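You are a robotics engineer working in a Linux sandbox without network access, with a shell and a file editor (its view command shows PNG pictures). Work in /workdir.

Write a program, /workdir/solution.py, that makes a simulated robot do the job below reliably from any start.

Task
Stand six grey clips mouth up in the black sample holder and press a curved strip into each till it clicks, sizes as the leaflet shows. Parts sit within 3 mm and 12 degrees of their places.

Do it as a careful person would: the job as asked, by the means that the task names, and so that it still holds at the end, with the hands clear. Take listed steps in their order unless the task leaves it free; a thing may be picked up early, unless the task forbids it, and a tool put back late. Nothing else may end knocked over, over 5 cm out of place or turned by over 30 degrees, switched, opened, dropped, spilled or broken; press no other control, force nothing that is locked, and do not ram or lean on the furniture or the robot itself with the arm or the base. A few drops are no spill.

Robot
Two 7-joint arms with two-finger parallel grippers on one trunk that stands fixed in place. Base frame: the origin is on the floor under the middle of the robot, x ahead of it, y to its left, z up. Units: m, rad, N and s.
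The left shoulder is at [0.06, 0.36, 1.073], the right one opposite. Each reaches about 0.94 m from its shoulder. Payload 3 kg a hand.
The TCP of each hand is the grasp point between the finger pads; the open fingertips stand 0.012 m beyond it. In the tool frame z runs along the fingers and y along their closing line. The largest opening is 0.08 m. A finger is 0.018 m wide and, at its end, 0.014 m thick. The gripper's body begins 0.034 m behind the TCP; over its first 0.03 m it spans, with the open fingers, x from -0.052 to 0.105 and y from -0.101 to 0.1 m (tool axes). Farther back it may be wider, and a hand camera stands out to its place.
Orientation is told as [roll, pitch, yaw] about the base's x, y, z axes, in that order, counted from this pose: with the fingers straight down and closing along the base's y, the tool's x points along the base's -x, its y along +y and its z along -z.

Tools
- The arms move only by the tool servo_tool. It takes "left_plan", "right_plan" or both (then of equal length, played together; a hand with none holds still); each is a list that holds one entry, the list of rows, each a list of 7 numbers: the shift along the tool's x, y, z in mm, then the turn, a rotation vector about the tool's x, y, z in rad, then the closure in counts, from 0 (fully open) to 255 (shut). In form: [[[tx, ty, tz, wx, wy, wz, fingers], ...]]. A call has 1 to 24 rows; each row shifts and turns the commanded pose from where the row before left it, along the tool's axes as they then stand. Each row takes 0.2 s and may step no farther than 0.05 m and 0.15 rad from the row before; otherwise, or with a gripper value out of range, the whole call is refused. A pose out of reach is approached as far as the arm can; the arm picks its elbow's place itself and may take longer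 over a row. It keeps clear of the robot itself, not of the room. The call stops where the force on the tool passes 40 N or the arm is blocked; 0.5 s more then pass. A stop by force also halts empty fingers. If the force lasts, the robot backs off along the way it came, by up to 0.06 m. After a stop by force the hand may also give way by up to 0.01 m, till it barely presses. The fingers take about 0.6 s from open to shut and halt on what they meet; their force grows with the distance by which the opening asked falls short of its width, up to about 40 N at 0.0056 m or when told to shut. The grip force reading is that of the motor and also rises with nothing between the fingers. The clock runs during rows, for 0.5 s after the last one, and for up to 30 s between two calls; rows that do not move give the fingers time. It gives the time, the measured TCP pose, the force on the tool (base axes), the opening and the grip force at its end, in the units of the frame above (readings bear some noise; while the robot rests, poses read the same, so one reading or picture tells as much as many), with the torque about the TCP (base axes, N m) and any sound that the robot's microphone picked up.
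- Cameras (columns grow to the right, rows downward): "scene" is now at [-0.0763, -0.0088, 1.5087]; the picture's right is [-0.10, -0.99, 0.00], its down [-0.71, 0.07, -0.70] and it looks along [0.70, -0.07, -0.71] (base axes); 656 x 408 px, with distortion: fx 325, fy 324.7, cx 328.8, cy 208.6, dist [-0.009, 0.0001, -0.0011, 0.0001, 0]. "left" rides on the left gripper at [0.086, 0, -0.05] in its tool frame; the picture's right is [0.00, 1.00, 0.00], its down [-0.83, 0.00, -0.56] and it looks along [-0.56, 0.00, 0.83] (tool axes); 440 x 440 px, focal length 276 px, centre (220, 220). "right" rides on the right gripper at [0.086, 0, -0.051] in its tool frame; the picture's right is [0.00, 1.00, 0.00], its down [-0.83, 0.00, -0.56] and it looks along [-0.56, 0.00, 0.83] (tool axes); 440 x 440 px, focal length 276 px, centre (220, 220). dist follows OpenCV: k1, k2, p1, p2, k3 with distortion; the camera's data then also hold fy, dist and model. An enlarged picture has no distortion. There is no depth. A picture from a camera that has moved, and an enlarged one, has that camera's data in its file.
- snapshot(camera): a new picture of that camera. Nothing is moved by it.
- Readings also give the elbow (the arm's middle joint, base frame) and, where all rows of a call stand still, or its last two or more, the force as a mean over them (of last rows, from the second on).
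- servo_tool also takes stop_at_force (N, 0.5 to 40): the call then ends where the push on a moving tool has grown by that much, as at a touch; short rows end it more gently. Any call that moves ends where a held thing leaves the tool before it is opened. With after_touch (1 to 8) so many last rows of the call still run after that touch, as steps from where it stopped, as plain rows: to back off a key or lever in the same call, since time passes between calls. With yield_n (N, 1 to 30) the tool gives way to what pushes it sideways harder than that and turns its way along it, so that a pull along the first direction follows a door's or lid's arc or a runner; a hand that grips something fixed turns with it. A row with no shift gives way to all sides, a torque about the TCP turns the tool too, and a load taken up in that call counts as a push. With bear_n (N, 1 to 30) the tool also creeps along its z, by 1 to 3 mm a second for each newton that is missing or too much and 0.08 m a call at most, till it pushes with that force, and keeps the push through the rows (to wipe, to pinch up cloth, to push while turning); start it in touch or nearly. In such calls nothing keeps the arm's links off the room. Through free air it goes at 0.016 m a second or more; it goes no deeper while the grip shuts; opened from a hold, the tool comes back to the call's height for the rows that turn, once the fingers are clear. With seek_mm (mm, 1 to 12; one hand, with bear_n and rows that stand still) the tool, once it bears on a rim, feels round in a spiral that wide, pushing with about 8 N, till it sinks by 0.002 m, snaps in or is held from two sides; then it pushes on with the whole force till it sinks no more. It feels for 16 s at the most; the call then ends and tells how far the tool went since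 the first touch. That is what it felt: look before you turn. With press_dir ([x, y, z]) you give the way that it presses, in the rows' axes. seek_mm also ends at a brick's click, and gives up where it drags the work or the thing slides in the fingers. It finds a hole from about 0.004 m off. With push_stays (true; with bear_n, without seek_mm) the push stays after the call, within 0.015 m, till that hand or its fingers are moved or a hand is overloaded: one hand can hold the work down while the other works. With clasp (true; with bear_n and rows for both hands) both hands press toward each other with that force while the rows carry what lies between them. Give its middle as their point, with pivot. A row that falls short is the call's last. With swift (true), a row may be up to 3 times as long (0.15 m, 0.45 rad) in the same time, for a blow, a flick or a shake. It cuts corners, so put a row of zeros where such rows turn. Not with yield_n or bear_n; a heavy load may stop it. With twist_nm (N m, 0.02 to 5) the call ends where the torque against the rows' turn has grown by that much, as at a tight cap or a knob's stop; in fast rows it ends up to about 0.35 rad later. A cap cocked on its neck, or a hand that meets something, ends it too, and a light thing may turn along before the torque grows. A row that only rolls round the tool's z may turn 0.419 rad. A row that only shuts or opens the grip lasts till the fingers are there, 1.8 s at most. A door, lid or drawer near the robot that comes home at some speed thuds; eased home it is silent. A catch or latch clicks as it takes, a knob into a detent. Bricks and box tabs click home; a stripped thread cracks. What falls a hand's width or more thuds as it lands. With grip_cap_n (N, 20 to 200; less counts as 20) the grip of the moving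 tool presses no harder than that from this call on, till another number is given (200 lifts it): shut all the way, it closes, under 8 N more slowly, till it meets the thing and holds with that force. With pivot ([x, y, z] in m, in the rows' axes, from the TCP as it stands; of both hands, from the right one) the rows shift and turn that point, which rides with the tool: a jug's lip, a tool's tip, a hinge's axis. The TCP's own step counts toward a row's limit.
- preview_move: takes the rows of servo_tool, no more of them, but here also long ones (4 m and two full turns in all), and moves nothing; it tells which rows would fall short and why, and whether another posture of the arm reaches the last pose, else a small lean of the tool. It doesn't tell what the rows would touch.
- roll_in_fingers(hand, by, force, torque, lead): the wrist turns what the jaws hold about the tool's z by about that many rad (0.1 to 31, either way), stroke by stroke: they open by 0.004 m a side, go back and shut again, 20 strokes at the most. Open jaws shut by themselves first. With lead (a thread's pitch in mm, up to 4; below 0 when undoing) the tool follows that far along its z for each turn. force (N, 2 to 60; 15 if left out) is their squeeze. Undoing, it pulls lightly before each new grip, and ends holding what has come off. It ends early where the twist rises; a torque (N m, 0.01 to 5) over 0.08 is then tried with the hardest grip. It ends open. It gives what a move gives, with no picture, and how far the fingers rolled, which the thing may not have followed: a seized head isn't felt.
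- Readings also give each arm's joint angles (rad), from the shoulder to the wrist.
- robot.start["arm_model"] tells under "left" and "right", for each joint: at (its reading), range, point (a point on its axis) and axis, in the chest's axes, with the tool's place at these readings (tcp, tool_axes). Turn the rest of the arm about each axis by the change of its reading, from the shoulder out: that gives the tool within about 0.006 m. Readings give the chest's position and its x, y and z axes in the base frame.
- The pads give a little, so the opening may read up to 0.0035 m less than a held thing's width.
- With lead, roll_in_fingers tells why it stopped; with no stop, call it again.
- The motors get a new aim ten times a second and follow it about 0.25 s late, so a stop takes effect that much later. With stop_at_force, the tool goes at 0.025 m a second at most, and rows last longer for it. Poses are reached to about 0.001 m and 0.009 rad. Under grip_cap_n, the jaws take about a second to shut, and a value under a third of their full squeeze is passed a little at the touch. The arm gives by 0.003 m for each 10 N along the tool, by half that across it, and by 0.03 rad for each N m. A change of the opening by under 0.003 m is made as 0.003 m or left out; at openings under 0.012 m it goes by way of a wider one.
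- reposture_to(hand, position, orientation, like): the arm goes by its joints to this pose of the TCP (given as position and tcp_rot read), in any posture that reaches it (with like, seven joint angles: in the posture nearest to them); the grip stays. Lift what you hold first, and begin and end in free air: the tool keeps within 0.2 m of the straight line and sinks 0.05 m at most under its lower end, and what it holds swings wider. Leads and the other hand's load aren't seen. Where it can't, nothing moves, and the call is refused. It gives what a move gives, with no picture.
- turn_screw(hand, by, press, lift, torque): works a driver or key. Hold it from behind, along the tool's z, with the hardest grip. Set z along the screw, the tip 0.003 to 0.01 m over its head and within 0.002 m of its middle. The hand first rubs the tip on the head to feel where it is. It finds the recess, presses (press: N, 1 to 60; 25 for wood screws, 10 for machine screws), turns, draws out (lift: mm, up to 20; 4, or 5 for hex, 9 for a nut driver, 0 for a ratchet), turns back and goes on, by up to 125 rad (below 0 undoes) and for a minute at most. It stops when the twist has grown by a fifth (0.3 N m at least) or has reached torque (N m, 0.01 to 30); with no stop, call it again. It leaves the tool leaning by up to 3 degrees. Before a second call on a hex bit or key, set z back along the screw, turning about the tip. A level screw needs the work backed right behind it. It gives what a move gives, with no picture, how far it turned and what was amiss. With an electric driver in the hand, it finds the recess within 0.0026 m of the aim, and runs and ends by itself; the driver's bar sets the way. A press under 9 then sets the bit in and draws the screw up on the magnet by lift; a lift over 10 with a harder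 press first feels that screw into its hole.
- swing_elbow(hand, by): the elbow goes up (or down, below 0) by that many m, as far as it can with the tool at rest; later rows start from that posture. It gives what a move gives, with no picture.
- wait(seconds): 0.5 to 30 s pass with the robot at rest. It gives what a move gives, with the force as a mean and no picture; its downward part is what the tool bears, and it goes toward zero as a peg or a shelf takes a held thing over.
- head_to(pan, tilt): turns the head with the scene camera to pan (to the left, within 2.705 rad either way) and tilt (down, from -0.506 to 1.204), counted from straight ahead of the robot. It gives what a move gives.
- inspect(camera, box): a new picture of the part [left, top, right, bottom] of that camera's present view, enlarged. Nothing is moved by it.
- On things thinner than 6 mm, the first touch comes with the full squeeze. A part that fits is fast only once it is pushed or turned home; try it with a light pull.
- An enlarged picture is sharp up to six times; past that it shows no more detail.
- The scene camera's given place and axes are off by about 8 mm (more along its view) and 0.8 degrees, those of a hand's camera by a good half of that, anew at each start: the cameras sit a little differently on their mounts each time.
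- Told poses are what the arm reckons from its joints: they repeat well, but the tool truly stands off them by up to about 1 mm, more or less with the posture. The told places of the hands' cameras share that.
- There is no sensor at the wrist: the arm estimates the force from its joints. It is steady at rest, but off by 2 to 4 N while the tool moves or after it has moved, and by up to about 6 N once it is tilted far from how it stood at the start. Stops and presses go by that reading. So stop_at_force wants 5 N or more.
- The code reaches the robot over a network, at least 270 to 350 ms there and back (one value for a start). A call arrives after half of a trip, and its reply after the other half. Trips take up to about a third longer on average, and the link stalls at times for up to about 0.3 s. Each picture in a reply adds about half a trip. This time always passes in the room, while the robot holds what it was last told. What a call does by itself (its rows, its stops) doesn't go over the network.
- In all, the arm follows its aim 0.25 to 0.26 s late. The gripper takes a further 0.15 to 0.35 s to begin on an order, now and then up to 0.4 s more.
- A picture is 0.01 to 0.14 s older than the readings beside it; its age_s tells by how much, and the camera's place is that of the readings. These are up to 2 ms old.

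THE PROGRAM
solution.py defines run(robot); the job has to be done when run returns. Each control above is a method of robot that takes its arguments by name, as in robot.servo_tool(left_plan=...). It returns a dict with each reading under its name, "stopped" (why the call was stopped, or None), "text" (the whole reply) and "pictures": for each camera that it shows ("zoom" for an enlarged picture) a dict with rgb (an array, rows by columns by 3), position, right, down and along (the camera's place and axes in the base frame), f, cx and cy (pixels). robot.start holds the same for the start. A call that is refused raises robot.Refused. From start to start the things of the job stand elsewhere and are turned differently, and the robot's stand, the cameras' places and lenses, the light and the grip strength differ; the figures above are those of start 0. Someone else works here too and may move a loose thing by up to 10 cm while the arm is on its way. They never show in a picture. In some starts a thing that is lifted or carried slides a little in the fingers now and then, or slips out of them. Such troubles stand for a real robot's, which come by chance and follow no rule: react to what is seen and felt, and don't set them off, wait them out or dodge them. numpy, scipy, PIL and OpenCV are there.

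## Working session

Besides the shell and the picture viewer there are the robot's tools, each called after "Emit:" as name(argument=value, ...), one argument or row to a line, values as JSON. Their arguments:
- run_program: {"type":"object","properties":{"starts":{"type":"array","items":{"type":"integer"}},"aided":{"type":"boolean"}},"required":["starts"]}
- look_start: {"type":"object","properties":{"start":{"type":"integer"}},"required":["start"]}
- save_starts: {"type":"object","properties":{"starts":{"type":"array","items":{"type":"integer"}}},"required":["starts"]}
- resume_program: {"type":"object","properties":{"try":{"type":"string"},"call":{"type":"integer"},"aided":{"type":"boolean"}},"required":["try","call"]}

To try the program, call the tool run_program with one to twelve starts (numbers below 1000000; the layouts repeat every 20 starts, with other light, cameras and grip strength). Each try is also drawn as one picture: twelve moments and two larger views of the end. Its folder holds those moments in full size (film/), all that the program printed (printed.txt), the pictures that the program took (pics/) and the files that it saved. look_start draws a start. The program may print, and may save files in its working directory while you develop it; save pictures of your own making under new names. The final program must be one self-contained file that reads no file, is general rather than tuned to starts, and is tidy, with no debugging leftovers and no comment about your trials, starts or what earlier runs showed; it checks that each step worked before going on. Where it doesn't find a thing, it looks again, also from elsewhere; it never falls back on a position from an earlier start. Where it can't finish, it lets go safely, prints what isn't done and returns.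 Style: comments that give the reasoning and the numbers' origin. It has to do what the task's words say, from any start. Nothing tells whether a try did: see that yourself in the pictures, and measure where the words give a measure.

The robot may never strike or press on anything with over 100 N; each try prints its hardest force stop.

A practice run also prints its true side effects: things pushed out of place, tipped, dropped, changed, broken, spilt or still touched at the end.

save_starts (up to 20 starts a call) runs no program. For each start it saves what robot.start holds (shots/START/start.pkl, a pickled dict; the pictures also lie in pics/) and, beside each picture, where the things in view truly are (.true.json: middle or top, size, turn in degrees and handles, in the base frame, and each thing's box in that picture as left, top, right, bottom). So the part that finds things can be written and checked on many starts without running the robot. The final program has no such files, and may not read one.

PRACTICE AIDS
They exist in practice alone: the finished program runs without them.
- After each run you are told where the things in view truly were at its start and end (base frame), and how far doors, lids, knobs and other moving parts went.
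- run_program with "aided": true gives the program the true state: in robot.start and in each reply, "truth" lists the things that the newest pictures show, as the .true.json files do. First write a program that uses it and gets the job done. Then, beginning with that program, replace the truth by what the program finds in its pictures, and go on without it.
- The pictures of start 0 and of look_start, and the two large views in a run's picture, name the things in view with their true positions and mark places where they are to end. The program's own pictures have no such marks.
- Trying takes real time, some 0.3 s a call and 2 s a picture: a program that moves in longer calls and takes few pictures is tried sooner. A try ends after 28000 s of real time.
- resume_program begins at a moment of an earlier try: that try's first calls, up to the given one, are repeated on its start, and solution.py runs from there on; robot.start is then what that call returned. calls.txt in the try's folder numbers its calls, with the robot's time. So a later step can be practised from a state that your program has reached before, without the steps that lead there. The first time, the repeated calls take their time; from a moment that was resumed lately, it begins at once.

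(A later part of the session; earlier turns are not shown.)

```bash
cd /workdir && wc -l src/* && cat mk.sh && cat src/a_geometry.py src/b_shapes.py
```

```text
  147 src/a_geometry.py
  147 src/b_shapes.py
  223 src/c_vision.py
  160 src/d_arm.py
  188 src/e_bench.py
  147 src/f_worker.py
  138 src/g_survey.py
  118 src/h_plan.py
  228 src/i_job.py
 1496 total
#!/bin/sh
cd /workdir; cat src/[a-z]_*.py dev/dbg.py dev/wrap.py $@ > solution.py; python3 -c "import ast;ast.parse(open('solution.py').read())"; python3 -m pyflakes solution.py 2>/dev/null | head
import collections
import copy
import heapq
import itertools

import cv2
import numpy as np
from scipy.spatial.transform import Rotation

UP = np.array([0.0, 0.0, 1.0])


class Setback(Exception):
    """A step has not worked. It may work after a fresh look."""


# ---------------------------------------------------------------------------
# Poses: 4 x 4 matrices
# ---------------------------------------------------------------------------

def pose(position=(0, 0, 0), rotation=np.eye(3)):
    frame = np.eye(4)
    frame[:3, :3], frame[:3, 3] = rotation, position
    return frame


def turn(x=0.0, y=0.0, z=0.0):
    """The rotation matrix of a rotation vector in degrees."""
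    return cv2.Rodrigues(np.radians(np.array([x, y, z], float)))[0]


def inverse(frame):
    return pose(-frame[:3, 3] @ frame[:3, :3], frame[:3, :3].T)


def apply(frame, points):
    return np.asarray(points, float) @ frame[:3, :3].T + frame[:3, 3]


def nudged(frame, change):
    """The frame shifted along and turned about its own axes by six numbers."""
    return frame @ pose(change[:3], turn(*change[3:]))


def turned(frame, pivot, angles):
    """The frame turned about a point by a rotation vector, both in its own axes."""
    return frame @ pose(pivot, turn(*angles)) @ pose(-pivot)


def raised(frame, height):
    return pose(height * UP) @ frame


def difference(frame, other):
    """The six numbers that nudge frame onto other."""
    change = inverse(frame) @ other
    return np.r_[change[:3, 3], Rotation.from_matrix(change[:3, :3]).as_rotvec(degrees=True)]


def angle_between(frame, other):
    return np.linalg.norm(difference(frame, other)[3:])


def unit(vectors):
    return vectors / np.maximum(np.linalg.norm(vectors, axis=-1, keepdims=True), 1e-9)


def heading(vector):
    return np.degrees(np.arctan2(vector[1], vector[0]))


def wrapped(angle):
    return (angle + 180) % 360 - 180


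def robust_solve(residuals, start, spread, noise, rounds=3):
    """Gauss-Newton with Cauchy weights. The unknowns are tied to zero by their spread."""
    values, spread = np.array(start, float), np.asarray(spread, float)
    steps = np.eye(len(values)) * 0.01
    for _ in range(rounds):
        errors = residuals(values)
        slopes = np.column_stack([(residuals(values + step) - errors) / 0.01 for step in steps])
        scale = max(noise, 1.5 * np.median(abs(errors)))
        weighted = slopes.T / (scale ** 2 + errors ** 2)
        values -= np.linalg.solve(weighted @ slopes + np.diag(spread ** -2),
                                  weighted @ errors + values / spread ** 2)
    return values


# ---------------------------------------------------------------------------
# Solids: arrays of boxes, each box as its middle and three half edges
# ---------------------------------------------------------------------------

def boxes(*spans):
    """The solid of boxes that span (x0, x1, y0, y1, z0, z1)."""
    limits = np.array(spans, float).reshape(-1, 3, 2)
    halves = abs(limits[..., 1] - limits[..., 0]) / 2
    return np.concatenate([limits.mean(2)[:, None], halves[:, :, None] * np.eye(3)], axis=1)


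NOTHING = boxes()


def placed(frame, solid):
    moved = solid @ frame[:3, :3].T
    moved[:, 0] += frame[:3, 3]
    return moved


def grown(solid, margin):
    return np.concatenate([solid[:, :1], solid[:, 1:] + margin * unit(solid[:, 1:])], axis=1)


def corners(solid):
    return solid[:, :1] + np.array(list(itertools.product((-1, 1), repeat=3))) @ solid[:, 1:]


def box_coordinates(points, solid):
    """Each point in each box's own measure, which runs from -1 to 1 inside the box. The axes are [xyz, box, point]."""
    scaled = (solid[:, 1:] / (solid[:, 1:] ** 2).sum(2, keepdims=True)).transpose(1, 0, 2)
    return scaled @ points.T - (scaled * solid[:, 0]).sum(2, keepdims=True)


def inside(points, solid):
    return (abs(box_coordinates(points, solid)) < 1).all(0).any(0)


def in_sight(points, eye, solid):
    """Which points are seen from the eye past the solid (the slab test)."""
    start = box_coordinates(points, solid).astype(np.float32)
    slowness = 1 / (box_coordinates(eye[None], solid).astype(np.float32) - start + np.float32(1e-9))
    centre, half = -start * slowness, abs(slowness)
    crossed = np.minimum((centre + half).min(0), 1) - np.maximum((centre - half).max(0), 0)
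    return crossed.max(0, initial=0) * np.linalg.norm(eye - points, axis=1) < 0.03


def clearance(one, other, enough=12.0):
    """The least gap between two solids, up to enough, by their separating axes; it errs on the low side."""
    apart = abs(one[:, None, 0] - other[:, 0]) - abs(one[:, None, 1:]).sum(2) - abs(other[:, 1:]).sum(1)
    near, close = np.nonzero(apart.max(2) < enough)
    a, b = one[near], other[close]
    crossed = np.cross(a[:, 1:, None], b[:, None, 1:]).reshape(-1, 9, 3)
    axes = unit(np.concatenate([a[:, 1:], b[:, 1:], crossed], axis=1))
    spans = abs(np.concatenate([a[:, :1] - b[:, :1], a[:, 1:], b[:, 1:]], axis=1) @ axes.transpose(0, 2, 1))
    return (spans[:, 0] - spans[:, 1:].sum(1)).max(1).min(initial=enough)


# ---------------------------------------------------------------------------
# The things' shapes, measured in enlarged pictures from several sides
# ---------------------------------------------------------------------------

# A way to grip a part: the closing line, the width, and points (one per square mm) that the pads can press on.
Pinch = collections.namedtuple('Pinch', 'line width touch')


class Shape:
    """Points and tangents along a thing's edges, and the solid that it fills."""

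    def __init__(self, points, tangents, solid=NOTHING):
        self.points, self.tangents, self.solid, self.hull = points, tangents, solid, solid
        self.middle = (points.min(0) + points.max(0)) / 2
        self.radius = np.linalg.norm(points - self.middle, axis=1).max()

    def edges(self, eye):
        seen = in_sight(self.points, eye, self.solid)
        return self.points[seen], self.tangents[seen]


def along_lines(lines, spacing):
    """Points and tangents along the (start, end) lines."""
    points, tangents = [], []
    for start, end in np.array(lines, float):
        count = max(1, int(np.linalg.norm(end - start) / spacing))
        points.append(start + np.outer((np.arange(count) + 0.5) / count, end - start))
        tangents.append(np.tile(unit(end - start), (count, 1)))
    return np.vstack(points), np.vstack(tangents)


def box_edges(spacing, *spans):
    """Points, tangents and solid of boxes put together. An edge has one or three quarters round it filled."""
    solid, signs = boxes(*spans), list(itertools.product((-1, 1), repeat=2))
    lines = []
    for box, axis, (a, b) in itertools.product(solid, range(3), signs):
        half, second, third = np.roll(box[1:], axis, axis=0)
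        lines.append(box[0] + a * second + b * third + [-half, half])
    points, tangents = along_lines(lines, spacing)
    filled = sum(inside(points + 0.07 * (a * np.roll(tangents, 1, 1) + b * np.roll(tangents, 2, 1)), solid)
                 for a, b in signs)
    return points[filled % 2 == 1], tangents[filled % 2 == 1], solid


def mirrored(*spans):
    return [span for x0, x1, *rest in spans for span in ((x0, x1, *rest), (-x1, -x0, *rest))]


class ClipShape(Shape):
    """The origin is under the foot, x runs along the clip, z up to its mouth; the slotted face looks to -y.

    Like a strip it has: pinches, the first being the one to fit it with; the tool's grip_point on it and the
    free_foot that the fingers must leave bare for that; and its rests, as (tips still needed, side up).
    """

    name, size = 'clip', np.array([14.4, 4.4, 13.9])
    grip_point, free_foot, twist = np.array([0, 0, 13.5]), 7.3, 20
    rests = [(0, UP), *[(1, side * axis) for axis in np.eye(3)[:2] for side in (-1, 1)], (2, -UP)]

    def __init__(self):
        super().__init__(*box_edges(
            0.5,
            *mirrored((5.87, 7.2, -2.2, 2.2, 0, 13.9),           # end posts
                      (3.85, 4.6, -1.72, 1.72, 0.46, 13.26),     # guides of the strip
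                      (4.6, 5.87, -1.63, 1.63, 0.09, 1.35),      # bridges between them
                      (4.6, 5.87, -1.63, 1.63, 12.38, 13.64),
                      (2.17, 3.85, -1.72, -0.95, 1.85, 11.87)),  # outer ribs
            (-1.23, 1.23, -1.72, -0.95, 1.85, 11.87),            # middle rib
            (-3.85, 3.85, -1.72, -0.95, 11.87, 13.11),           # bars over and under the slots
            (-3.85, 3.85, -1.72, -0.95, 1.37, 1.85),
            (-3.85, 3.85, -1.72, 1.72, 0.57, 1.37),              # floor
            (-3.85, 3.85, 0.95, 1.72, 4.62, 9.68)))              # band across the back
        self.hull = boxes((-7.2, 7.2, -2.2, 2.2, 0, 13.9))
        cells = np.mgrid[-6.5:7, -1.5:2, 0.45:13.9].reshape(3, -1).T
        self.pinches = [Pinch(-axis, width, np.unique(cells + np.outer((self.middle - cells) @ axis, axis), axis=0))
                        for axis, width in zip(np.eye(3), self.size)]


class StripShape(Shape):
    """A straight foot and an arc. The origin is at the foot's end, z runs up it, the arc bends to +x."""

    WIDTH, THICKNESS, STRAIGHT, BEVEL = 7.4, 1.2, 12.0, 0.3
    grip_point, free_foot, twist = np.array([2.2, 0, 22.0]), 15.8, 0

    def __init__(self, name, bend_radius, sweep):
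        self.name, self.bend_radius = name, bend_radius
        self.length = self.STRAIGHT + bend_radius * np.radians(sweep)
        middle, tangent, normal = self.profile((np.arange(8) + 0.5) / 8 * self.length)
        side = np.array([0.0, 1.0, 0.0])
        across = np.tile(side * self.WIDTH / 2, (8, 1))
        super().__init__(np.vstack([middle + across, middle - across]), np.vstack([tangent, tangent]),
                         np.stack([middle, normal * self.THICKNESS / 2, across, tangent * self.length / 16], 1))
        line = self.profile(np.arange(0, self.length, 0.5))[0]
        bulge = np.cross(unit(line[-1]), side)
        self.pinches = [Pinch(side, self.WIDTH, line)]
        self.rests = [(0, bulge), (1, side), (1, -side), (2, -bulge)]

    def profile(self, lengths):
        """The middle line's points, tangents and outward normals at lengths from the foot."""
        bend = np.maximum(lengths - self.STRAIGHT, 0) / self.bend_radius
        sin, cos, zero = np.sin(bend), np.cos(bend), np.zeros_like(bend)
        rise = np.minimum(lengths, self.STRAIGHT) + self.bend_radius * sin
        return np.c_[self.bend_radius * (1 - cos), zero, rise], np.c_[sin, zero, cos], np.c_[-cos, zero, sin]

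    def edges(self, eye):
        """The outline from the eye: the outermost corners of each cross section and of both ends."""
        half_width, half_thick, across = self.WIDTH / 2, self.THICKNESS / 2, np.array([0.0, 1.0, 0.0])
        middle, tangent, normal = self.profile(np.arange(0.6, self.length - 0.5, 0.5))
        corners = np.array([(a * (half_width - cut), b * (half_thick - self.BEVEL + cut))
                            for a in (-1, 1) for b in (-1, 1) for cut in (0, self.BEVEL)])
        section = corners[None, :, :1] * across + corners[None, :, 1:] * normal[:, None]
        sideways = np.einsum('ijk,ik->ij', section, np.cross(tangent, eye - middle))
        rows = np.arange(len(middle))
        points = [middle + section[rows, pick(sideways, axis=1)] for pick in (np.argmin, np.argmax)]
        tangents = [tangent, tangent]
        for end, way, face, outward in zip(*self.profile(np.array([0, self.length])), (-1, 1)):
            side = -np.sign((eye - end) @ face) * np.sign((eye - end) @ way * outward)
            points.append(end + side * half_thick * face + np.outer(np.linspace(-2.8, 2.8, 16), across))
            tangents.append(np.tile(across, (16, 1)))
        return np.vstack(points), np.vstack(tangents)


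CLIP = ClipShape()
STRIPS = [StripShape('short strip', 22.5, 66), StripShape('medium strip', 27.7, 80),
          StripShape('long strip', 33.8, 98)]
SHAPES = [CLIP, *STRIPS]

# Holder and racks: the origin is on top of the plate amid the row of six, y runs along the row.
ROW = 90.0 - 36.0 * np.arange(6)
HOLDER_HEIGHT, RACK_HEIGHT, SOCKET_HEIGHT = 8.0, 6.0, 5.8
SOCKETS = [(-5.6, 5.6, y - 10.6, y + 10.6, 0, SOCKET_HEIGHT) for y in ROW]
SOCKET = Shape(*box_edges(0.7, (-5.6, 5.6, -10.6, 10.6, 0, SOCKET_HEIGHT)))
HOLDER = Shape(*box_edges(2.0, (-25.5, 19.5, -116, 116, -HOLDER_HEIGHT, 0), *SOCKETS,
                          (-12, 12, 116, 139, -HOLDER_HEIGHT, -4), (-12, 12, -139, -116, -HOLDER_HEIGHT, -4)))
HOLDER.hull = np.vstack([HOLDER.solid, boxes((-4.7, 4.7, 124, 134, -4, 0), (-4.7, 4.7, -134, -124, -4, 0))])
CLIP_RACK = Shape(*box_edges(2.0, (-12, 12, -108, 108, -RACK_HEIGHT, 0), *SOCKETS))
STRIP_RACK = Shape(*box_edges(2.0, (-14, 14, -108.5, 108.5, -RACK_HEIGHT, 0),
                              *[(-4, 4, y - 7.3, y + 7.3, 0, 7) for y in ROW]))


def resting(shape, up, spot):
    """The frame of a part that rests on the spot with this side up."""
    rotation = Rotation.align_vectors([UP], [up])[0].as_matrix()
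    middle = rotation @ shape.middle
    return pose(spot - [middle[0], middle[1], (corners(shape.hull) @ up).min()], rotation)
```

```bash
cd /workdir && cat src/c_vision.py src/d_arm.py
```

```text
# ---------------------------------------------------------------------------
# Pictures, and fitting shapes to their edges
# ---------------------------------------------------------------------------

GAMMA = 2.6  # undoing this tone curve puts a blurred edge's steepest point on the true edge

Match = collections.namedtuple('Match', 'evidence support shape frame')


class Picture:
    """A picture and its camera's frame. blockers is the solid that may stand in its view."""

    def __init__(self, shot, mount=np.zeros(6), blockers=NOTHING):
        axes = Rotation.from_matrix(np.column_stack([shot['right'], shot['down'], shot['along']]))
        self.told = pose(1000 * np.array(shot['position']), axes.as_matrix())
        self.frame = nudged(self.told, mount)
        self.focal, self.centre = shot['f'], np.array([shot['cx'], shot['cy']]) - 0.5
        self.rgb = np.asarray(shot['rgb'], np.float32)
        self.blockers, self.maps = blockers, {}

    @property
    def eye(self):
        return self.frame[:3, 3]

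    def project(self, points, frame=None):
        local = apply(inverse(self.frame if frame is None else frame), points)
        return self.centre + self.focal * local[..., :2] / np.maximum(local[..., 2:], 1.0)

    def rays(self, pixels):
        flat = (np.asarray(pixels, float) - self.centre) / self.focal
        return np.concatenate([flat, np.ones_like(flat[..., :1])], -1) @ self.frame[:3, :3].T

    def on_plane(self, pixels, height):
        """Where the pixels' rays meet the level plane at this height."""
        rays = self.rays(pixels)
        return self.eye + rays * (height - self.eye[2]) / rays[..., 2:]

    def contains(self, pixels, margin):
        return ((pixels >= margin) & (pixels < np.array(self.rgb.shape[1::-1]) - margin)).all(-1)

    def sample(self, pixels):
        pixels = pixels.astype(np.float32)
        return cv2.remap(self.rgb, pixels[..., 0], pixels[..., 1], cv2.INTER_CUBIC,
                         borderMode=cv2.BORDER_REPLICATE)

    def covered_by(self, solid):
        mask = np.zeros(self.rgb.shape[:2], np.uint8)
        for pixels in np.round(self.project(corners(solid))).astype(np.int32):
            cv2.fillConvexPoly(mask, cv2.convexHull(pixels), 1)
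        return mask > 0

    def outline(self, shape, frame):
        """The shape's visible edge points (in its own frame), their pixels and the edges' normals there."""
        points, tangents = shape.edges(apply(inverse(frame), self.eye))
        world = apply(frame, points)
        pixels = self.project(world)
        seen = self.contains(pixels, 4) & in_sight(world, self.eye, self.blockers)
        along = unit(self.project(apply(frame, points + 0.1 * tangents)) - pixels)
        return points[seen], pixels[seen], np.c_[-along[:, 1], along[:, 0]][seen]

    def find_edges(self, pixels, normals, reach):
        """The offset along each normal to the likeliest edge within reach, and its slope in grey levels a pixel."""
        if not len(pixels):
            return np.zeros(0), np.zeros(0)
        offsets = np.arange(-np.ceil(reach) - 2.5, np.ceil(reach) + 2.6, 0.5)
        line = pixels[:, None] + offsets[:, None] * normals[:, None]
        sideways = np.c_[-normals[:, 1], normals[:, 0]][:, None]
        profile = np.maximum(sum(self.sample(line + k * sideways) for k in (-1.5, -0.5, 0.5, 1.5)) / 4, 1)
        slope = np.linalg.norm(profile[:, 2:] - profile[:, :-2], axis=2) / np.sqrt(3)
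        offsets, rows = offsets[1:-1], np.arange(len(pixels))[:, None]
        peak = (slope >= np.roll(slope, 1, 1)) & (slope >= np.roll(slope, -1, 1)) & (abs(offsets) <= reach)
        merit = peak * np.sqrt(slope) * np.exp(-(offsets / reach) ** 2)
        best = np.clip(np.argmax(merit, 1), 3, len(offsets) - 4)[:, None]
        # The edge's exact place is the centroid of the slope's crest in linear light.
        light = (profile / 255) ** GAMMA
        crest = (light[:, 2:] - light[:, :-2])[rows, best + np.arange(-3, 4)]
        crest = (crest * crest[:, 3:4] / (light[rows, best + 1] + 0.01)).sum(2)
        crest = np.maximum(crest - 0.4 * crest.max(1, keepdims=True), 0) + 1e-12
        found = (crest * offsets[best + np.arange(-3, 4)]).sum(1) / crest.sum(1)
        return found, (slope * peak)[rows, best][:, 0]


def near_sight_line(solid, point, camera, radius):
    """Those boxes of the solid that can hide anything within radius of the point."""
    along = np.linspace(point, camera[:3, 3], 40)
    return solid[(abs(box_coordinates(along, grown(solid, radius + 5))) < 1).all(0).any(1)]


def blobs(mask):
    """The pixels (column, row) of each connected patch of the mask, largest first."""
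    count, labels = cv2.connectedComponents(mask.astype(np.uint8))
    order = np.argsort(-np.bincount(labels.ravel(), minlength=count)[1:])[:40] + 1
    return [np.argwhere(labels == label)[:, ::-1] for label in order]


def opened(mask, size):
    """The mask without what is thinner than size pixels."""
    disc = cv2.getStructuringElement(cv2.MORPH_ELLIPSE, (size, size))
    return cv2.morphologyEx(mask.astype(np.uint8), cv2.MORPH_OPEN, disc) > 0


def fit(shape, frame, pictures, spread, reaches=(6, 4, 2.5, 2), guess=None):
    """Move the shape from guess onto the pictures' edges, tied to frame by the spread (mm, degrees)."""
    change = np.zeros(6) if guess is None else difference(frame, guess)
    for reach in reaches:
        matches = []
        for picture in pictures:
            points, pixels, normals = picture.outline(shape, nudged(frame, change))
            offsets, slopes = picture.find_edges(pixels, normals, reach)
            good = slopes > 2.5  # above the grain
            matches.append((picture, points[good], (pixels + offsets[:, None] * normals)[good], normals[good]))
        if sum(len(match[1]) for match in matches) < 12:
            break

        def residuals(values):
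            place = nudged(frame, values)
            return np.concatenate([((picture.project(apply(place, points)) - found) * normals).sum(1)
                                   for picture, points, found, normals in matches])

        change = robust_solve(residuals, change, spread, 0.5, rounds=2)
    return nudged(frame, change)


def edge_hits(shape, frame, pictures):
    """For each of the shape's visible edge points, how surely (0 to 1) the pictures show it within a pixel."""
    hits = []
    for picture in pictures:
        _, pixels, normals = picture.outline(shape, frame)
        offsets, slopes = picture.find_edges(pixels, normals, 2)
        hits.append(np.clip(slopes / 3 - 0.5, 0, 1) * (abs(offsets) < 1))
    return np.concatenate(hits)


def support(hits):
    """The share of hits: about 0.85 on a true edge and 0.25 by chance."""
    return hits.sum() / max(len(hits), 20)


def evidence(hits):
    """Hits less misses, which ranks shapes that show more or fewer edges; 0.55 lies between truth and chance."""
    return (hits - 0.55).sum()


def edge_maps(picture, shrink):
    """Edge strength across each of eight directions, levelled so that faint edges count too."""
    if shrink not in picture.maps:
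        small = cv2.GaussianBlur(cv2.resize(picture.rgb, None, fx=1 / shrink, fy=1 / shrink,
                                            interpolation=cv2.INTER_AREA), (0, 0), 0.6)
        dx, dy = (cv2.Sobel(small, -1, *order, scale=1 / 8) for order in ((1, 0), (0, 1)))
        across = np.array([np.sqrt(((dx * np.cos(angle) + dy * np.sin(angle)) ** 2).mean(2))
                           for angle in np.arange(8) * np.pi / 8], np.float32)
        along = np.roll(across, 4, axis=0)
        picture.maps[shrink] = (across ** 2 - along ** 2) / (across ** 2 + along ** 2 + 3.0 ** 2)
    return picture.maps[shrink]


def search(shape, frames, pictures, radius, shrink=2):
    """Slide each frame's outline over the pictures by up to radius mm. Gives the moved frames, best first.

    A frame goes where the pictures' lines of sight meet. With one picture it keeps its height.
    """
    middles = np.array([apply(frame, shape.middle) for frame in frames])
    scores, pulls = np.zeros(len(frames)), np.zeros((len(frames), 3))
    stiffness = np.tile(0.01 * np.outer(UP, UP), (len(frames), 1, 1))
    for picture in pictures:
        span = int(radius * picture.focal / np.linalg.norm(middles[0] - picture.eye) / shrink) + 1
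        maps = np.pad(edge_maps(picture, shrink), ((0, 0), (span, span + 1), (span, span + 1)))
        windows = np.lib.stride_tricks.sliding_window_view(maps, (2 * span + 1,) * 2, axis=(1, 2))
        for index, (frame, middle) in enumerate(zip(frames, middles)):
            _, pixels, normals = picture.outline(shape, frame)
            column, row = np.round((pixels + 0.5) / shrink - 0.5).astype(int).T
            direction = np.round(np.arctan2(normals[:, 1], normals[:, 0]) * 8 / np.pi).astype(int) % 8
            matches = windows[direction, row, column].sum(0) / np.sqrt(max(len(pixels), 20))
            shift = (np.array(np.unravel_index(np.argmax(matches), matches.shape))[::-1] - span) * shrink
            ray = unit(picture.rays(picture.project(middle) + shift))
            across = np.eye(3) - np.outer(ray, ray)
            scores[index] += matches.max()
            stiffness[index] += across
            pulls[index] += across @ (picture.eye - middle)
    moves = np.linalg.solve(stiffness, pulls[..., None])[..., 0]
    return [pose(moves[index]) @ frames[index] for index in np.argsort(-scores)]


def locate(shape, frames, pictures, radius, spread, tries=1, shrink=2):
    """Search from these frames and fit the best few. Gives the best one's support and frame."""
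    fits = [fit(shape, frame, pictures, spread) for frame in search(shape, frames, pictures, radius, shrink)[:tries]]
    return max(((support(edge_hits(shape, frame, pictures)), frame) for frame in fits), key=lambda found: found[0])


def tied(picture, shape, frame, radius=3):
    """A copy of the picture, its camera shifted so that it shows the shape at this frame."""
    seen = fit(shape, search(shape, [frame], [picture], radius)[0], [picture], [2, 2, 2, 0.01, 0.01, 0.01], (5, 3, 2))
    view = copy.copy(picture)
    view.frame = pose((frame - seen)[:3, 3]) @ picture.frame
    return view


def slid(frame, point, eye, rise):
    """The frame moved along the line of sight to a point, so that it rises by this much and looks the same."""
    return pose((point - eye) * rise / (point - eye)[2]) @ frame


def recognise(shape, frames, pictures, radius, slack, tries=1):
    """Like locate, for pictures from several stances, which the arm's error sets a mm or two apart.

    So each picture is tied to the shape, and only the turn (by about slack degrees) has to suit them all.
    Gives a Match for each try, at the mean of the places that the pictures tell.
    """
    ways = unit(np.array([way for way in itertools.product((0, -1, 1), repeat=3) if np.count_nonzero(way) != 2]))
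    matches = []
    for frame in search(shape, frames, pictures, radius, shrink=3)[:tries]:
        for step in (0.9, 0.6, 0.4):  # fitting only catches a turn of under 5 degrees, so climb there first
            nearby = [turned(frame, shape.middle, step * slack * way) for way in ways]
            frame = search(shape, nearby, pictures, 3, shrink=3)[0]
        for reaches in ((8, 6, 4), (4, 2.5, 2)):
            views = [tied(picture, shape, frame) for picture in pictures]
            frame = fit(shape, frame, views, [1, 1, 1, slack, slack, slack], reaches)
        hits = edge_hits(shape, frame, views)
        shift = np.mean([picture.eye - view.eye for picture, view in zip(pictures, views)], axis=0)
        matches.append(Match(evidence(hits), support(hits), shape, pose(shift) @ frame))
    return matches


# ---------------------------------------------------------------------------
# The arm
# ---------------------------------------------------------------------------

FINGERS_DOWN = np.diag([-1.0, 1.0, -1.0])
FULL_OPENING = 80.0
MIDDLE_YAW = 60.0  # the wrist turns about half a turn to either side of this

# The hand in tool axes, from the robot's data and from side views; 1.5 mm more covers its tilt error.
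HAND_BODY = grown(np.vstack([
    boxes((-22, 22, -102, 102, -50, -34), (-32, 32, -104, 104, -110, -50),  # gripper
          (-54, -22, -18, 18, -85, -45), (22, 100, -15, 15, -100, -65),     # connector and camera stalk
          (-55, 55, -55, 55, -135, -110), (-90, 90, -90, 90, -300, -135)),  # wrist
    placed(pose([93, 0, -60.5], turn(y=-34)), boxes((-13, 13, -21, 21, -13, 13)))]), 1.5)


def finger_solid(opening):
    """Each finger as its chamfered tip, its pad and the two steps of its shank."""
    pieces = [(6, 0, 14.5, 9, 12), (9, 0, 14.5, -5, 9), (10, 8, 20.5, -12, -5), (11, 8, 26, -34, -12)]
    return boxes(*[(-half, half, side * (opening / 2 + inner), side * (opening / 2 + outer), top, bottom)
                   for half, inner, outer, top, bottom in pieces for side in (-1, 1)])


def hand_solid(opening):
    return np.vstack([finger_solid(opening), HAND_BODY])


def pad_shape(opening):
    """The lines where the black pads meet the white fingers, and the fingertips' outline."""
    lines = np.array([((9, 9.55, -4), (9, 9.55, 9)), ((-7, 8.35, -5), (7, 8.35, -5)), ((9, 14.4, 0), (9, 14.4, 9)),
                      ((9, 1.5, 10.3), (9, 13, 10.3)), ((-8.3, 1, -5), (-8.3, 7.5, -5))]) + [0, opening / 2, 0]
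    return Shape(*along_lines([*lines, *lines * [1, -1, 1]], 0.5))


def tool_frame(stance):
    """The tool at a stance (x, y, z, yaw, pitch, roll). At yaw 0 its camera is nearest the robot; pitch lifts it."""
    yaw, pitch, roll = stance[3:]
    return pose(stance[:3], turn(z=yaw) @ turn(x=roll, y=pitch) @ FINGERS_DOWN)


def stance_of(frame, near_yaw=MIDDLE_YAW):
    rotation = frame[:3, :3] @ FINGERS_DOWN
    yaw = heading([rotation[0, 0] + rotation[1, 1], rotation[1, 0] - rotation[0, 1]])
    roll, pitch, _ = Rotation.from_matrix(turn(z=-yaw) @ rotation).as_rotvec(degrees=True)
    return np.r_[frame[:3, 3], near_yaw + wrapped(yaw - near_yaw), pitch, roll]


def subdivided(stances, step, swing):
    """The way through these stances in steps of at most step mm and swing degrees."""
    way = [stances[0]]
    for start, end in itertools.pairwise(stances):
        count = max(np.linalg.norm((end - start)[:3]) / step, np.linalg.norm((end - start)[3:]) / swing, 1)
        way.extend(np.linspace(start, end, int(np.ceil(count)) + 1)[1:])
    return way


class Arm:
    """Moves one hand in base coordinates and takes its camera's pictures."""

    def __init__(self, robot, side):
        self.robot, self.side = robot, side
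        self._read(robot.start)
        self.aim = stance_of(self.tool)  # rows add to the commanded pose, so it is kept beside the measured one
        self.closure = 0.0
        picture = Picture(robot.start['pictures'][side])
        self.camera, self.focal = inverse(self.tool) @ picture.told, picture.focal
        self.mount = np.zeros(6)  # how the camera truly sits, from its told place

    def _read(self, reply):
        self.reply = reply
        self.tool = pose(1000 * np.array(reply[self.side + '_position']),
                         Rotation.from_euler('xyz', reply[self.side + '_tcp_rot']).as_matrix() @ FINGERS_DOWN)
        self.opening = 1000 * reply[self.side + '_width']
        self.force = np.array(reply[self.side + '_ft_force'])

    def _plan(self, way):
        steps = [difference(*pair) for pair in itertools.pairwise(map(tool_frame, way))]
        return {self.side + '_plan': [[[*step[:3].tolist(), *np.radians(step[3:]).tolist(), self.closure]
                                       for step in steps]]}

    @property
    def stance(self):
        return stance_of(self.tool, self.aim[3])

    @property
    def fingers(self):
        return placed(self.tool, finger_solid(self.opening))

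    def reaches(self, stances):
        way = subdivided([self.aim, *stances], 1000, 120)
        return 'every row is in reach' in self.robot.preview_move(**self._plan(way))['text']

    def follow(self, stances, step=35.0, **options):
        """Go straight through the stances. Gives the reason if the arm was stopped."""
        way = subdivided([self.aim, *stances], step, 7.5)
        for first in range(0, len(way) - 1, 24):
            leg = way[first:first + 25]
            self._read(self.robot.servo_tool(**self._plan(leg), **options))
            self.aim = leg[-1]
            if self.reply['stopped']:
                self.aim = stance_of(self.tool, leg[len(leg) // 2][3])
                if "on the row's line" in self.reply['stopped']:
                    line = unit(leg[-1][:3] - leg[0][:3])
                    self.aim = np.r_[leg[0][:3] + line * (line @ (self.aim - leg[0])[:3]), leg[-1][3:]]
                return self.reply['stopped']
        return None

    def go(self, *stances, step=35.0):
        """Go through free air and check the arrival. A pose that falls short resets the commanded one."""
        for way in (stances, stances[-1:]):
            if stopped := self.follow(way, step):
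                raise Setback(f'the {self.side} arm was stopped: {stopped}')
            if abs(self.stance - self.aim).max() < 2.5:
                return
            self.aim = self.stance
        raise Setback(f'the {self.side} arm does not get to its place')

    def shift(self, offset, step=35.0, **options):
        return self.follow([self.aim + np.r_[offset, 0, 0, 0]], step, **options)

    def seek(self, force, width):
        """Bear down and feel round in a spiral till the load sinks; then push on with this force."""
        self.follow([self.aim] * 2, bear_n=force, seek_mm=width, press_dir=(-self.tool[2, :3]).tolist())
        self.aim = self.stance

    def set_opening(self, opening):
        self.closure = float(255 * (1 - opening / FULL_OPENING))
        self.follow([self.aim], grip_cap_n=40)

    def enlarge(self, box, blockers=NOTHING):
        shot = self.robot.inspect(camera=self.side, box=[int(side) for side in box])['pictures']['zoom']
        return Picture(shot, self.mount, np.vstack([self.fingers, blockers]))

    def close_up(self, point, radius, blockers=NOTHING):
        """An enlarged picture of what lies within radius of the point; 74 pixels is the sharp limit of six times."""
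        camera = nudged(self.tool @ self.camera, self.mount)
        local = apply(inverse(camera), point)
        half = np.clip(round(self.focal * radius / local[2]), 37, 220)
        middle = np.clip(np.round(220 + self.focal * local[:2] / local[2]), half, 440 - half)
        return self.enlarge([*(middle - half), *(middle + half)], near_sight_line(blockers, point, camera, radius))

    def aimed_at(self, point, distance, yaw, pitch):
        """The stance that has the point in the middle of the picture."""
        camera = tool_frame([0, 0, 0, yaw, pitch, 0]) @ self.camera
        return np.r_[point - apply(camera, [0, 0, distance]), yaw, pitch, 0]

    def calibrate_camera(self):
        """The told camera place is millimetres off. The hand's own fingertips show where it truly sits."""
        for opening in (50, 36, 64):
            self.set_opening(opening)
            picture = self.close_up(apply(self.tool, [0, 0, 3]), opening / 2 + 34)
            picture.blockers = NOTHING
            guesses = [raised(self.tool, height) for height in np.arange(-18, 19, 1.5)]
            quality, seen = locate(pad_shape(self.opening), guesses, [picture], 18, [3, 3, 3, 0.3, 0.01, 0.3], 4)
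            if quality > 0.75:
                self.mount = difference(picture.told, self.tool @ inverse(seen) @ picture.frame)
                return
        raise Setback('the hand camera does not see the fingertips')
```

```bash
cd /workdir && cat src/e_bench.py src/f_worker.py
```

```text
# ---------------------------------------------------------------------------
# The bench: where the mat, the holder and the racks are
# ---------------------------------------------------------------------------

USUAL_TABLE_HEIGHT = 750.0  # only to aim the first look; the holder's size then gives the true height
MAT_BORDER = 45.0           # from the blue mat to the table's edge
STRIP_SEAT = 1.0            # height of a strip's end in its clip after the click
LEVEL = [3, 3, 3, 0.02, 0.02, 2]


class Part:
    """A clip or a strip and where it is."""

    def __init__(self, shape, frame, slot=None):
        self.shape, self.frame = shape, frame
        self.slot = slot    # the frame in the rack that a strip comes from
        self.socket = None  # where it has been fitted

    @property
    def middle(self):
        return apply(self.frame, self.shape.middle)

    @property
    def solid(self):
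        return placed(self.frame, self.shape.hull)

    @property
    def bottom(self):
        return corners(self.solid)[..., 2].min()

    @property
    def rest(self):
        """The nearest of its shape's rests."""
        return max(self.shape.rests, key=lambda rest: self.frame[2, :3] @ rest[1])


class Bench:
    """The fixed things, and the loose parts that are known. limits are the table's corners in the holder's frame."""

    def __init__(self, holder, clip_rack, strip_rack, limits):
        self.holder, self.strip_rack, self.limits = holder, strip_rack, limits
        self.parts = []
        self.height, self.yaw = holder[2, 3] - HOLDER_HEIGHT, heading(holder[:3, 0])
        self.fixtures = np.vstack([placed(holder, HOLDER.hull), placed(clip_rack, CLIP_RACK.hull),
                                   placed(strip_rack, STRIP_RACK.hull)])
        (front, right), (back, left), top = *limits, -HOLDER_HEIGHT
        # The leaflet leans back by 30 degrees. The table on the left bears flat things; the one on the right
        # is higher and crowded, so it counts as a wall. The top lies 1 mm low to let the pads work close to it.
        leaflet = placed(pose([back - 3, 0, top], turn(y=30)), boxes((0, 100, -900, 900, 0, 400)))
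        self.room = placed(holder, np.vstack([leaflet, boxes(
            (front, back + 300, right, left, top - 60, top - 1),
            (front - 250, back, left, left + 600, top - 60, top + 12),
            (front - 250, back, right - 300, right - 35, top - 60, top + 300))]))

    def things(self, without=()):
        return np.vstack([self.fixtures, *[part.solid for part in self.parts if part not in without]])

    def obstacles(self, without=()):
        return np.vstack([self.room, self.things(without)])

    def spot(self, x, y):
        """The point on the table at these coordinates of the holder."""
        return apply(self.holder, [x, y, -HOLDER_HEIGHT])

    def covers(self, points, margin):
        local = apply(inverse(self.holder), points)[..., :2]
        return ((local > self.limits[0] + margin) & (local < self.limits[1] - margin)).all(-1)

    def socket(self, index):
        return self.holder @ pose([0, ROW[index], 0])

    def goal(self, shape, index):
        """Where the leaflet wants a part: the clip's slots face the labels and the strip bends away from them."""
        return self.socket(index) @ (pose(rotation=turn(z=-90)) if shape is CLIP else pose(STRIP_SEAT * UP))

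    def fitted(self, index, clip):
        """The clip, or else the strip, that has been fitted at this socket."""
        return next((part for part in self.parts if part.socket == index and (part.shape is CLIP) == clip), None)

    def loose(self, shape):
        return [part for part in self.parts if part.shape is shape and part.socket is None]


def blue(picture):
    hsv = cv2.cvtColor(picture.rgb.astype(np.uint8), cv2.COLOR_RGB2HSV)
    return opened(cv2.inRange(hsv, (85, 70, 50), (110, 255, 255)), 3)


def mat_pixels(picture):
    return next(iter(blobs(blue(picture))), np.zeros((0, 2), int))


def mat_middle(picture):
    """The middle of the blue mat (470 by 275 mm, perhaps half hidden), or None."""
    points = picture.on_plane(mat_pixels(picture), USUAL_TABLE_HEIGHT)
    if len(points) > 300:
        low, high = np.percentile(points, (1, 99), axis=0)
        if 200 < np.linalg.norm(high - low) < 700:
            return (low + high) / 2
    return None


def bars(picture, mask, height):
    """Frames on the mask's patches that are as long and narrow as the holder, x pointing away from the robot."""
    for pixels in blobs(mask)[:6]:
        points = picture.on_plane(pixels, height)
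        _, axes = np.linalg.eigh(np.cov(points[:, :2].T) if len(points) > 200 else np.eye(2))
        low, high = np.percentile(points[:, :2] @ axes, (1, 99), axis=0)
        if 170 < (high - low)[1] < 280 and (high - low)[0] < 75:
            away = axes[:, 0] * np.sign(axes[0, 0])
            yield pose([*axes @ (low + high) / 2, height], turn(z=heading(away)))


def locate_bar(shape, frame, picture, rises=(0,)):
    """Fit the holder or a rack, moving it along the line of sight to try other heights."""
    guesses = [slid(frame, frame[:3, 3], picture.eye, rise) @ pose(rotation=turn(z=yaw))
               for rise in rises for yaw in range(-3, 4)]
    spread = [3, 3, 3 if len(rises) > 1 else 0.01, *LEVEL[3:]]
    return locate(shape, guesses, [picture], 15, spread, tries=3, shrink=1)


def refine_holder(arm, overview, holder):
    """Fit the holder from close by, and tilt the camera about the fingertips till the far view agrees."""
    far_tool, pictures = arm.tool, []
    for y, yaw in ((65, 0), (-65, 30)):
        point = apply(holder, [0, y, 0])
        arm.go(arm.aimed_at(point, 190, heading(holder[:3, 0]) + yaw, 15))
        pictures.append(arm.close_up(point, 75))
    close = holder
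    for _ in range(3):
        quality, close = locate(HOLDER, [close], pictures, 12, LEVEL)
        holder = fit(HOLDER, holder, [overview], LEVEL)
        axis = np.cross(*[unit(frame[:3, 3] - far_tool[:3, 3]) for frame in (holder, close)])
        tilt = far_tool @ pose(rotation=turn(*np.degrees(axis) @ far_tool[:3, :3])) @ inverse(far_tool)
        arm.mount, holder = difference(overview.told, tilt @ overview.frame), tilt @ holder
        for picture in (overview, *pictures):
            picture.frame = nudged(picture.told, arm.mount)
    if quality < 0.55:
        raise Setback('the holder is not recognised from close by')
    return pose(close[:3, 3], turn(z=heading(close[:3, 0])))


def read_bench(arm):
    """Make out the bench from a hand that looks down on the whole mat."""
    picture = arm.enlarge((0, 0, 440, 440))
    mat = mat_pixels(picture)
    if len(mat) < 5000:
        raise Setback('the mat is not in view')
    on_mat = cv2.fillConvexPoly(np.zeros(picture.rgb.shape[:2], np.uint8), cv2.convexHull(mat), 1) > 0
    # Against the mat, the holder's green reads 0.3 and the racks' red reads 2.
    relative = picture.rgb / np.median(picture.rgb[mat[:, 1], mat[:, 0]], axis=0)
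    found = [locate_bar(HOLDER, frame, picture, range(-48, 49, 8))
             for frame in bars(picture, on_mat & (relative[..., 1] < 0.5), USUAL_TABLE_HEIGHT)]
    if not found:
        raise Setback('the black holder is not found')
    holder = refine_holder(arm, picture, max(found, key=lambda result: result[0])[1])
    table = holder[2, 3] - HOLDER_HEIGHT
    racks = sorted(bars(picture, on_mat & (relative[..., 0] > 1.45), table + RACK_HEIGHT),
                   key=lambda frame: (inverse(holder) @ frame)[0, 3])
    if len(racks) != 2:
        raise Setback('the two racks are not found')
    racks = [locate_bar(shape, frame, picture)[1] for shape, frame in zip((CLIP_RACK, STRIP_RACK), racks)]
    local = apply(inverse(holder), picture.on_plane(np.argwhere(on_mat & blue(picture))[:, ::-1], table))[:, :2]
    limits = np.percentile(local, (0.3, 99.7), axis=0) + [[-MAT_BORDER], [MAT_BORDER]]
    limits[1, 0] = np.percentile(local[abs(local[:, 1]) < 100, 0], 99.7)  # the leaflet stands on the mat
    return Bench(holder, *racks, limits)


def find_bench(robot, arm):
    """Find the mat with the head, then the rest with the hand; look from elsewhere if that fails."""
    trouble = 'the blue mat is not found'
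    for attempt, pan in enumerate((None, 0.0, -0.6, 0.6, -0.3)):
        if pan is not None:
            robot.head_to(pan=pan, tilt=0.8)
        middle = mat_middle(Picture(robot.snapshot(camera='scene')['pictures']['scene']))
        if middle is None:
            continue
        try:
            # From 430 mm the whole mat is in view; aiming 40 mm behind its middle keeps the fingers out of it.
            arm.go(arm.aimed_at(middle + [40, 0, 0], 430 + 15 * attempt, 0, 10 + 3 * attempt))
            arm.calibrate_camera()
            return read_bench(arm)
        except Setback as setback:
            trouble = str(setback)
            arm.go(np.r_[arm.aim[:2], max(arm.aim[2], middle[2] + 280), 0, 0, 0])
    raise Setback(trouble)


# ---------------------------------------------------------------------------
# Moving about the bench, picking and placing
# ---------------------------------------------------------------------------

PLAY = 8.0        # how much wider than a part the fingers open
HOVER = 35.0      # height over a grip from which the part is looked at once more
TRAVEL_GAP = 8.0  # room kept on long moves
TOUCH = 6.0       # N; the force estimate wanders by up to 4 N
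SEEK_PUSH = 10.0  # N that take a part down its socket once the opening is found

# How the hand holds a part: the pinch, and the tool's frame in the part's frame.
Grip = collections.namedtuple('Grip', 'pinch tool')


def at_height(stance, height):
    return np.r_[stance[:2], height, stance[3:]]


def gripping_solid(pinch):
    return np.vstack([finger_solid(pinch.width), hand_solid(pinch.width + PLAY)])


class Worker:
    """The working arm, with what it holds and the bench that it must keep clear of."""

    def __init__(self, arm, bench):
        self.arm, self.bench = arm, bench
        self.part = self.grip = None

    @property
    def held_frame(self):
        return self.arm.tool @ inverse(self.grip.tool)

    def note_held(self, frame):
        """Take this as the held part's true frame."""
        self.part.frame, self.grip = frame, Grip(self.grip.pinch, inverse(frame) @ self.arm.tool)

    def gap(self, stances):
        """The least room along a way, for the hand and its load."""
        load = placed(inverse(self.grip.tool), self.part.shape.hull) if self.part else NOTHING
        solid, obstacles = np.vstack([hand_solid(self.arm.opening), load]), self.bench.obstacles([self.part])
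        return min(clearance(placed(tool_frame(stance), solid), obstacles) for stance in subdivided(stances, 12, 5))

    def route(self, goal):
        """Straight if that is free; else up, across and down, if need be turning amid the bench."""
        start = self.arm.aim
        if self.gap([start, goal]) >= TRAVEL_GAP:
            return [goal]
        hub = self.bench.spot(*self.bench.limits.mean(0) - [50, 0])[:2]
        for rise, detour in sorted(itertools.product(range(0, 220, 15), (0, 60)), key=sum):
            ends = [at_height(stance, max(start[2], goal[2]) + rise) for stance in (start, goal)]
            across = [ends[0], *[np.r_[hub, end[2:]] for end in ends if detour], ends[1]]
            if self.gap(across) >= TRAVEL_GAP and self.gap([ends[1], goal]) > 0.5:
                return [ends[0], *across, ends[1], goal]  # repeated stances are pauses that keep the corners sharp
        return None

    def get_to(self, goal):
        """Go to the goal if there is a way. Tells whether there is."""
        way = self.route(goal)
        if way is None or not self.arm.reaches(way):
            return False
        self.arm.go(*way)
        self.check_load()
        return True

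    def travel(self, goal):
        if not self.get_to(goal):
            raise Setback('there is no free way for the hand')

    def view(self, point, yaw):
        """Go where the hand camera sees the point from this side. Tells whether there is such a place."""
        stances = [self.arm.aimed_at(point, distance, self.bench.yaw + yaw, pitch)
                   for distance, pitch in ((160, -8), (190, 0), (230, 12))]
        return any(self.gap([stance]) >= TRAVEL_GAP and self.get_to(stance) for stance in stances)

    def holds(self, pinch):
        """The pads give, so a grip reads about 0.8 mm under the part's width."""
        return -2.2 < self.arm.opening - pinch.width < 0.8

    def check_load(self):
        if self.part and not self.holds(self.grip.pinch):
            raise Setback(f'the {self.part.shape.name} has slipped')

    def lower(self, depth, step=2.0):
        """Go down till something is touched. Gives how far the hand went."""
        start = self.arm.tool[2, 3]
        self.arm.shift(-depth * UP, step, stop_at_force=TOUCH)
        return start - self.arm.tool[2, 3]

    def align(self, tool, point, tolerance):
        """Bring a point (in tool axes) to where it lies at this tool frame.

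        The arm lands on a grid of about 1 mm, a quarter mm short on the side that it came from. So small errors
        are mended by coming back from the other side, and larger ones by whole steps.
        """
        for _ in range(3):
            error = apply(tool, point) - apply(self.arm.tool, point)
            if (abs(error) < tolerance).all():
                return
            self.arm.shift(np.round(error))

    def pick(self, part, grip):
        """Look at the part once more from just above it, grip it and lift it."""
        arm, others = self.arm, self.bench.obstacles([part])
        self.travel(stance_of(raised(part.frame @ grip.tool, HOVER)))
        arm.set_opening(grip.pinch.width + PLAY)
        picture = arm.close_up(part.middle, part.shape.radius + 6, self.bench.things([part]))
        spread = np.r_[np.full(3, 2.0), 0.1 + 3 * abs(part.frame[2, :3])]  # it may have slid or turned, not tilted
        quality, frame = locate(part.shape, [part.frame], [picture], 5, spread)
        middle = apply(frame, part.shape.middle)
        frame = slid(frame, middle, picture.eye, part.middle[2] - middle[2])
        tool = frame @ grip.tool
        if quality < 0.55 or clearance(placed(tool, gripping_solid(grip.pinch)), others) < 0:
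            raise Setback(f'the {part.shape.name} is no longer where it was')
        part.frame, stance = frame, stance_of(tool, arm.aim[3])
        above = max(corners(part.solid)[..., 2].max() - stance[2], 0) + 16
        arm.go(at_height(stance, stance[2] + above), step=12)
        self.align(raised(tool, above), np.zeros(3), 0.7)
        if self.lower(depth := arm.tool[2, 3] - stance[2], step=4) < depth - 2:
            raise Setback(f'the fingers have met something beside the {part.shape.name}')
        arm.set_opening(0)
        # Closing centres and squares the part; the hand's other errors stay in the grip.
        self.part = part
        self.grip = Grip(grip.pinch, nudged(grip.tool, difference(tool, arm.tool) * [1, 0, 1, 0, 1, 0]))
        if arm.shift(12 * UP, step=4, stop_at_force=15):
            raise Setback(f'the {part.shape.name} does not come up')
        self.check_load()

    def release(self, lift=30.0):
        """Take the load off the hand, open it and lift it."""
        self.arm.follow([at_height(self.arm.aim, self.arm.tool[2, 3])])
        self.arm.set_opening(self.grip.pinch.width + PLAY)
        self.part = self.grip = None
        self.arm.shift(lift * UP, step=10)

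    def put(self, place):
        """Set the held part down by touch."""
        part, tool = self.part, place @ self.grip.tool
        self.travel(stance_of(raised(tool, 12)))
        self.lower(20)
        if place is part.slot and self.arm.tool[2, 3] > tool[2, 3] + 3:
            self.arm.seek(SEEK_PUSH, 4)
        self.check_load()
        part.frame = place
        self.release()
```

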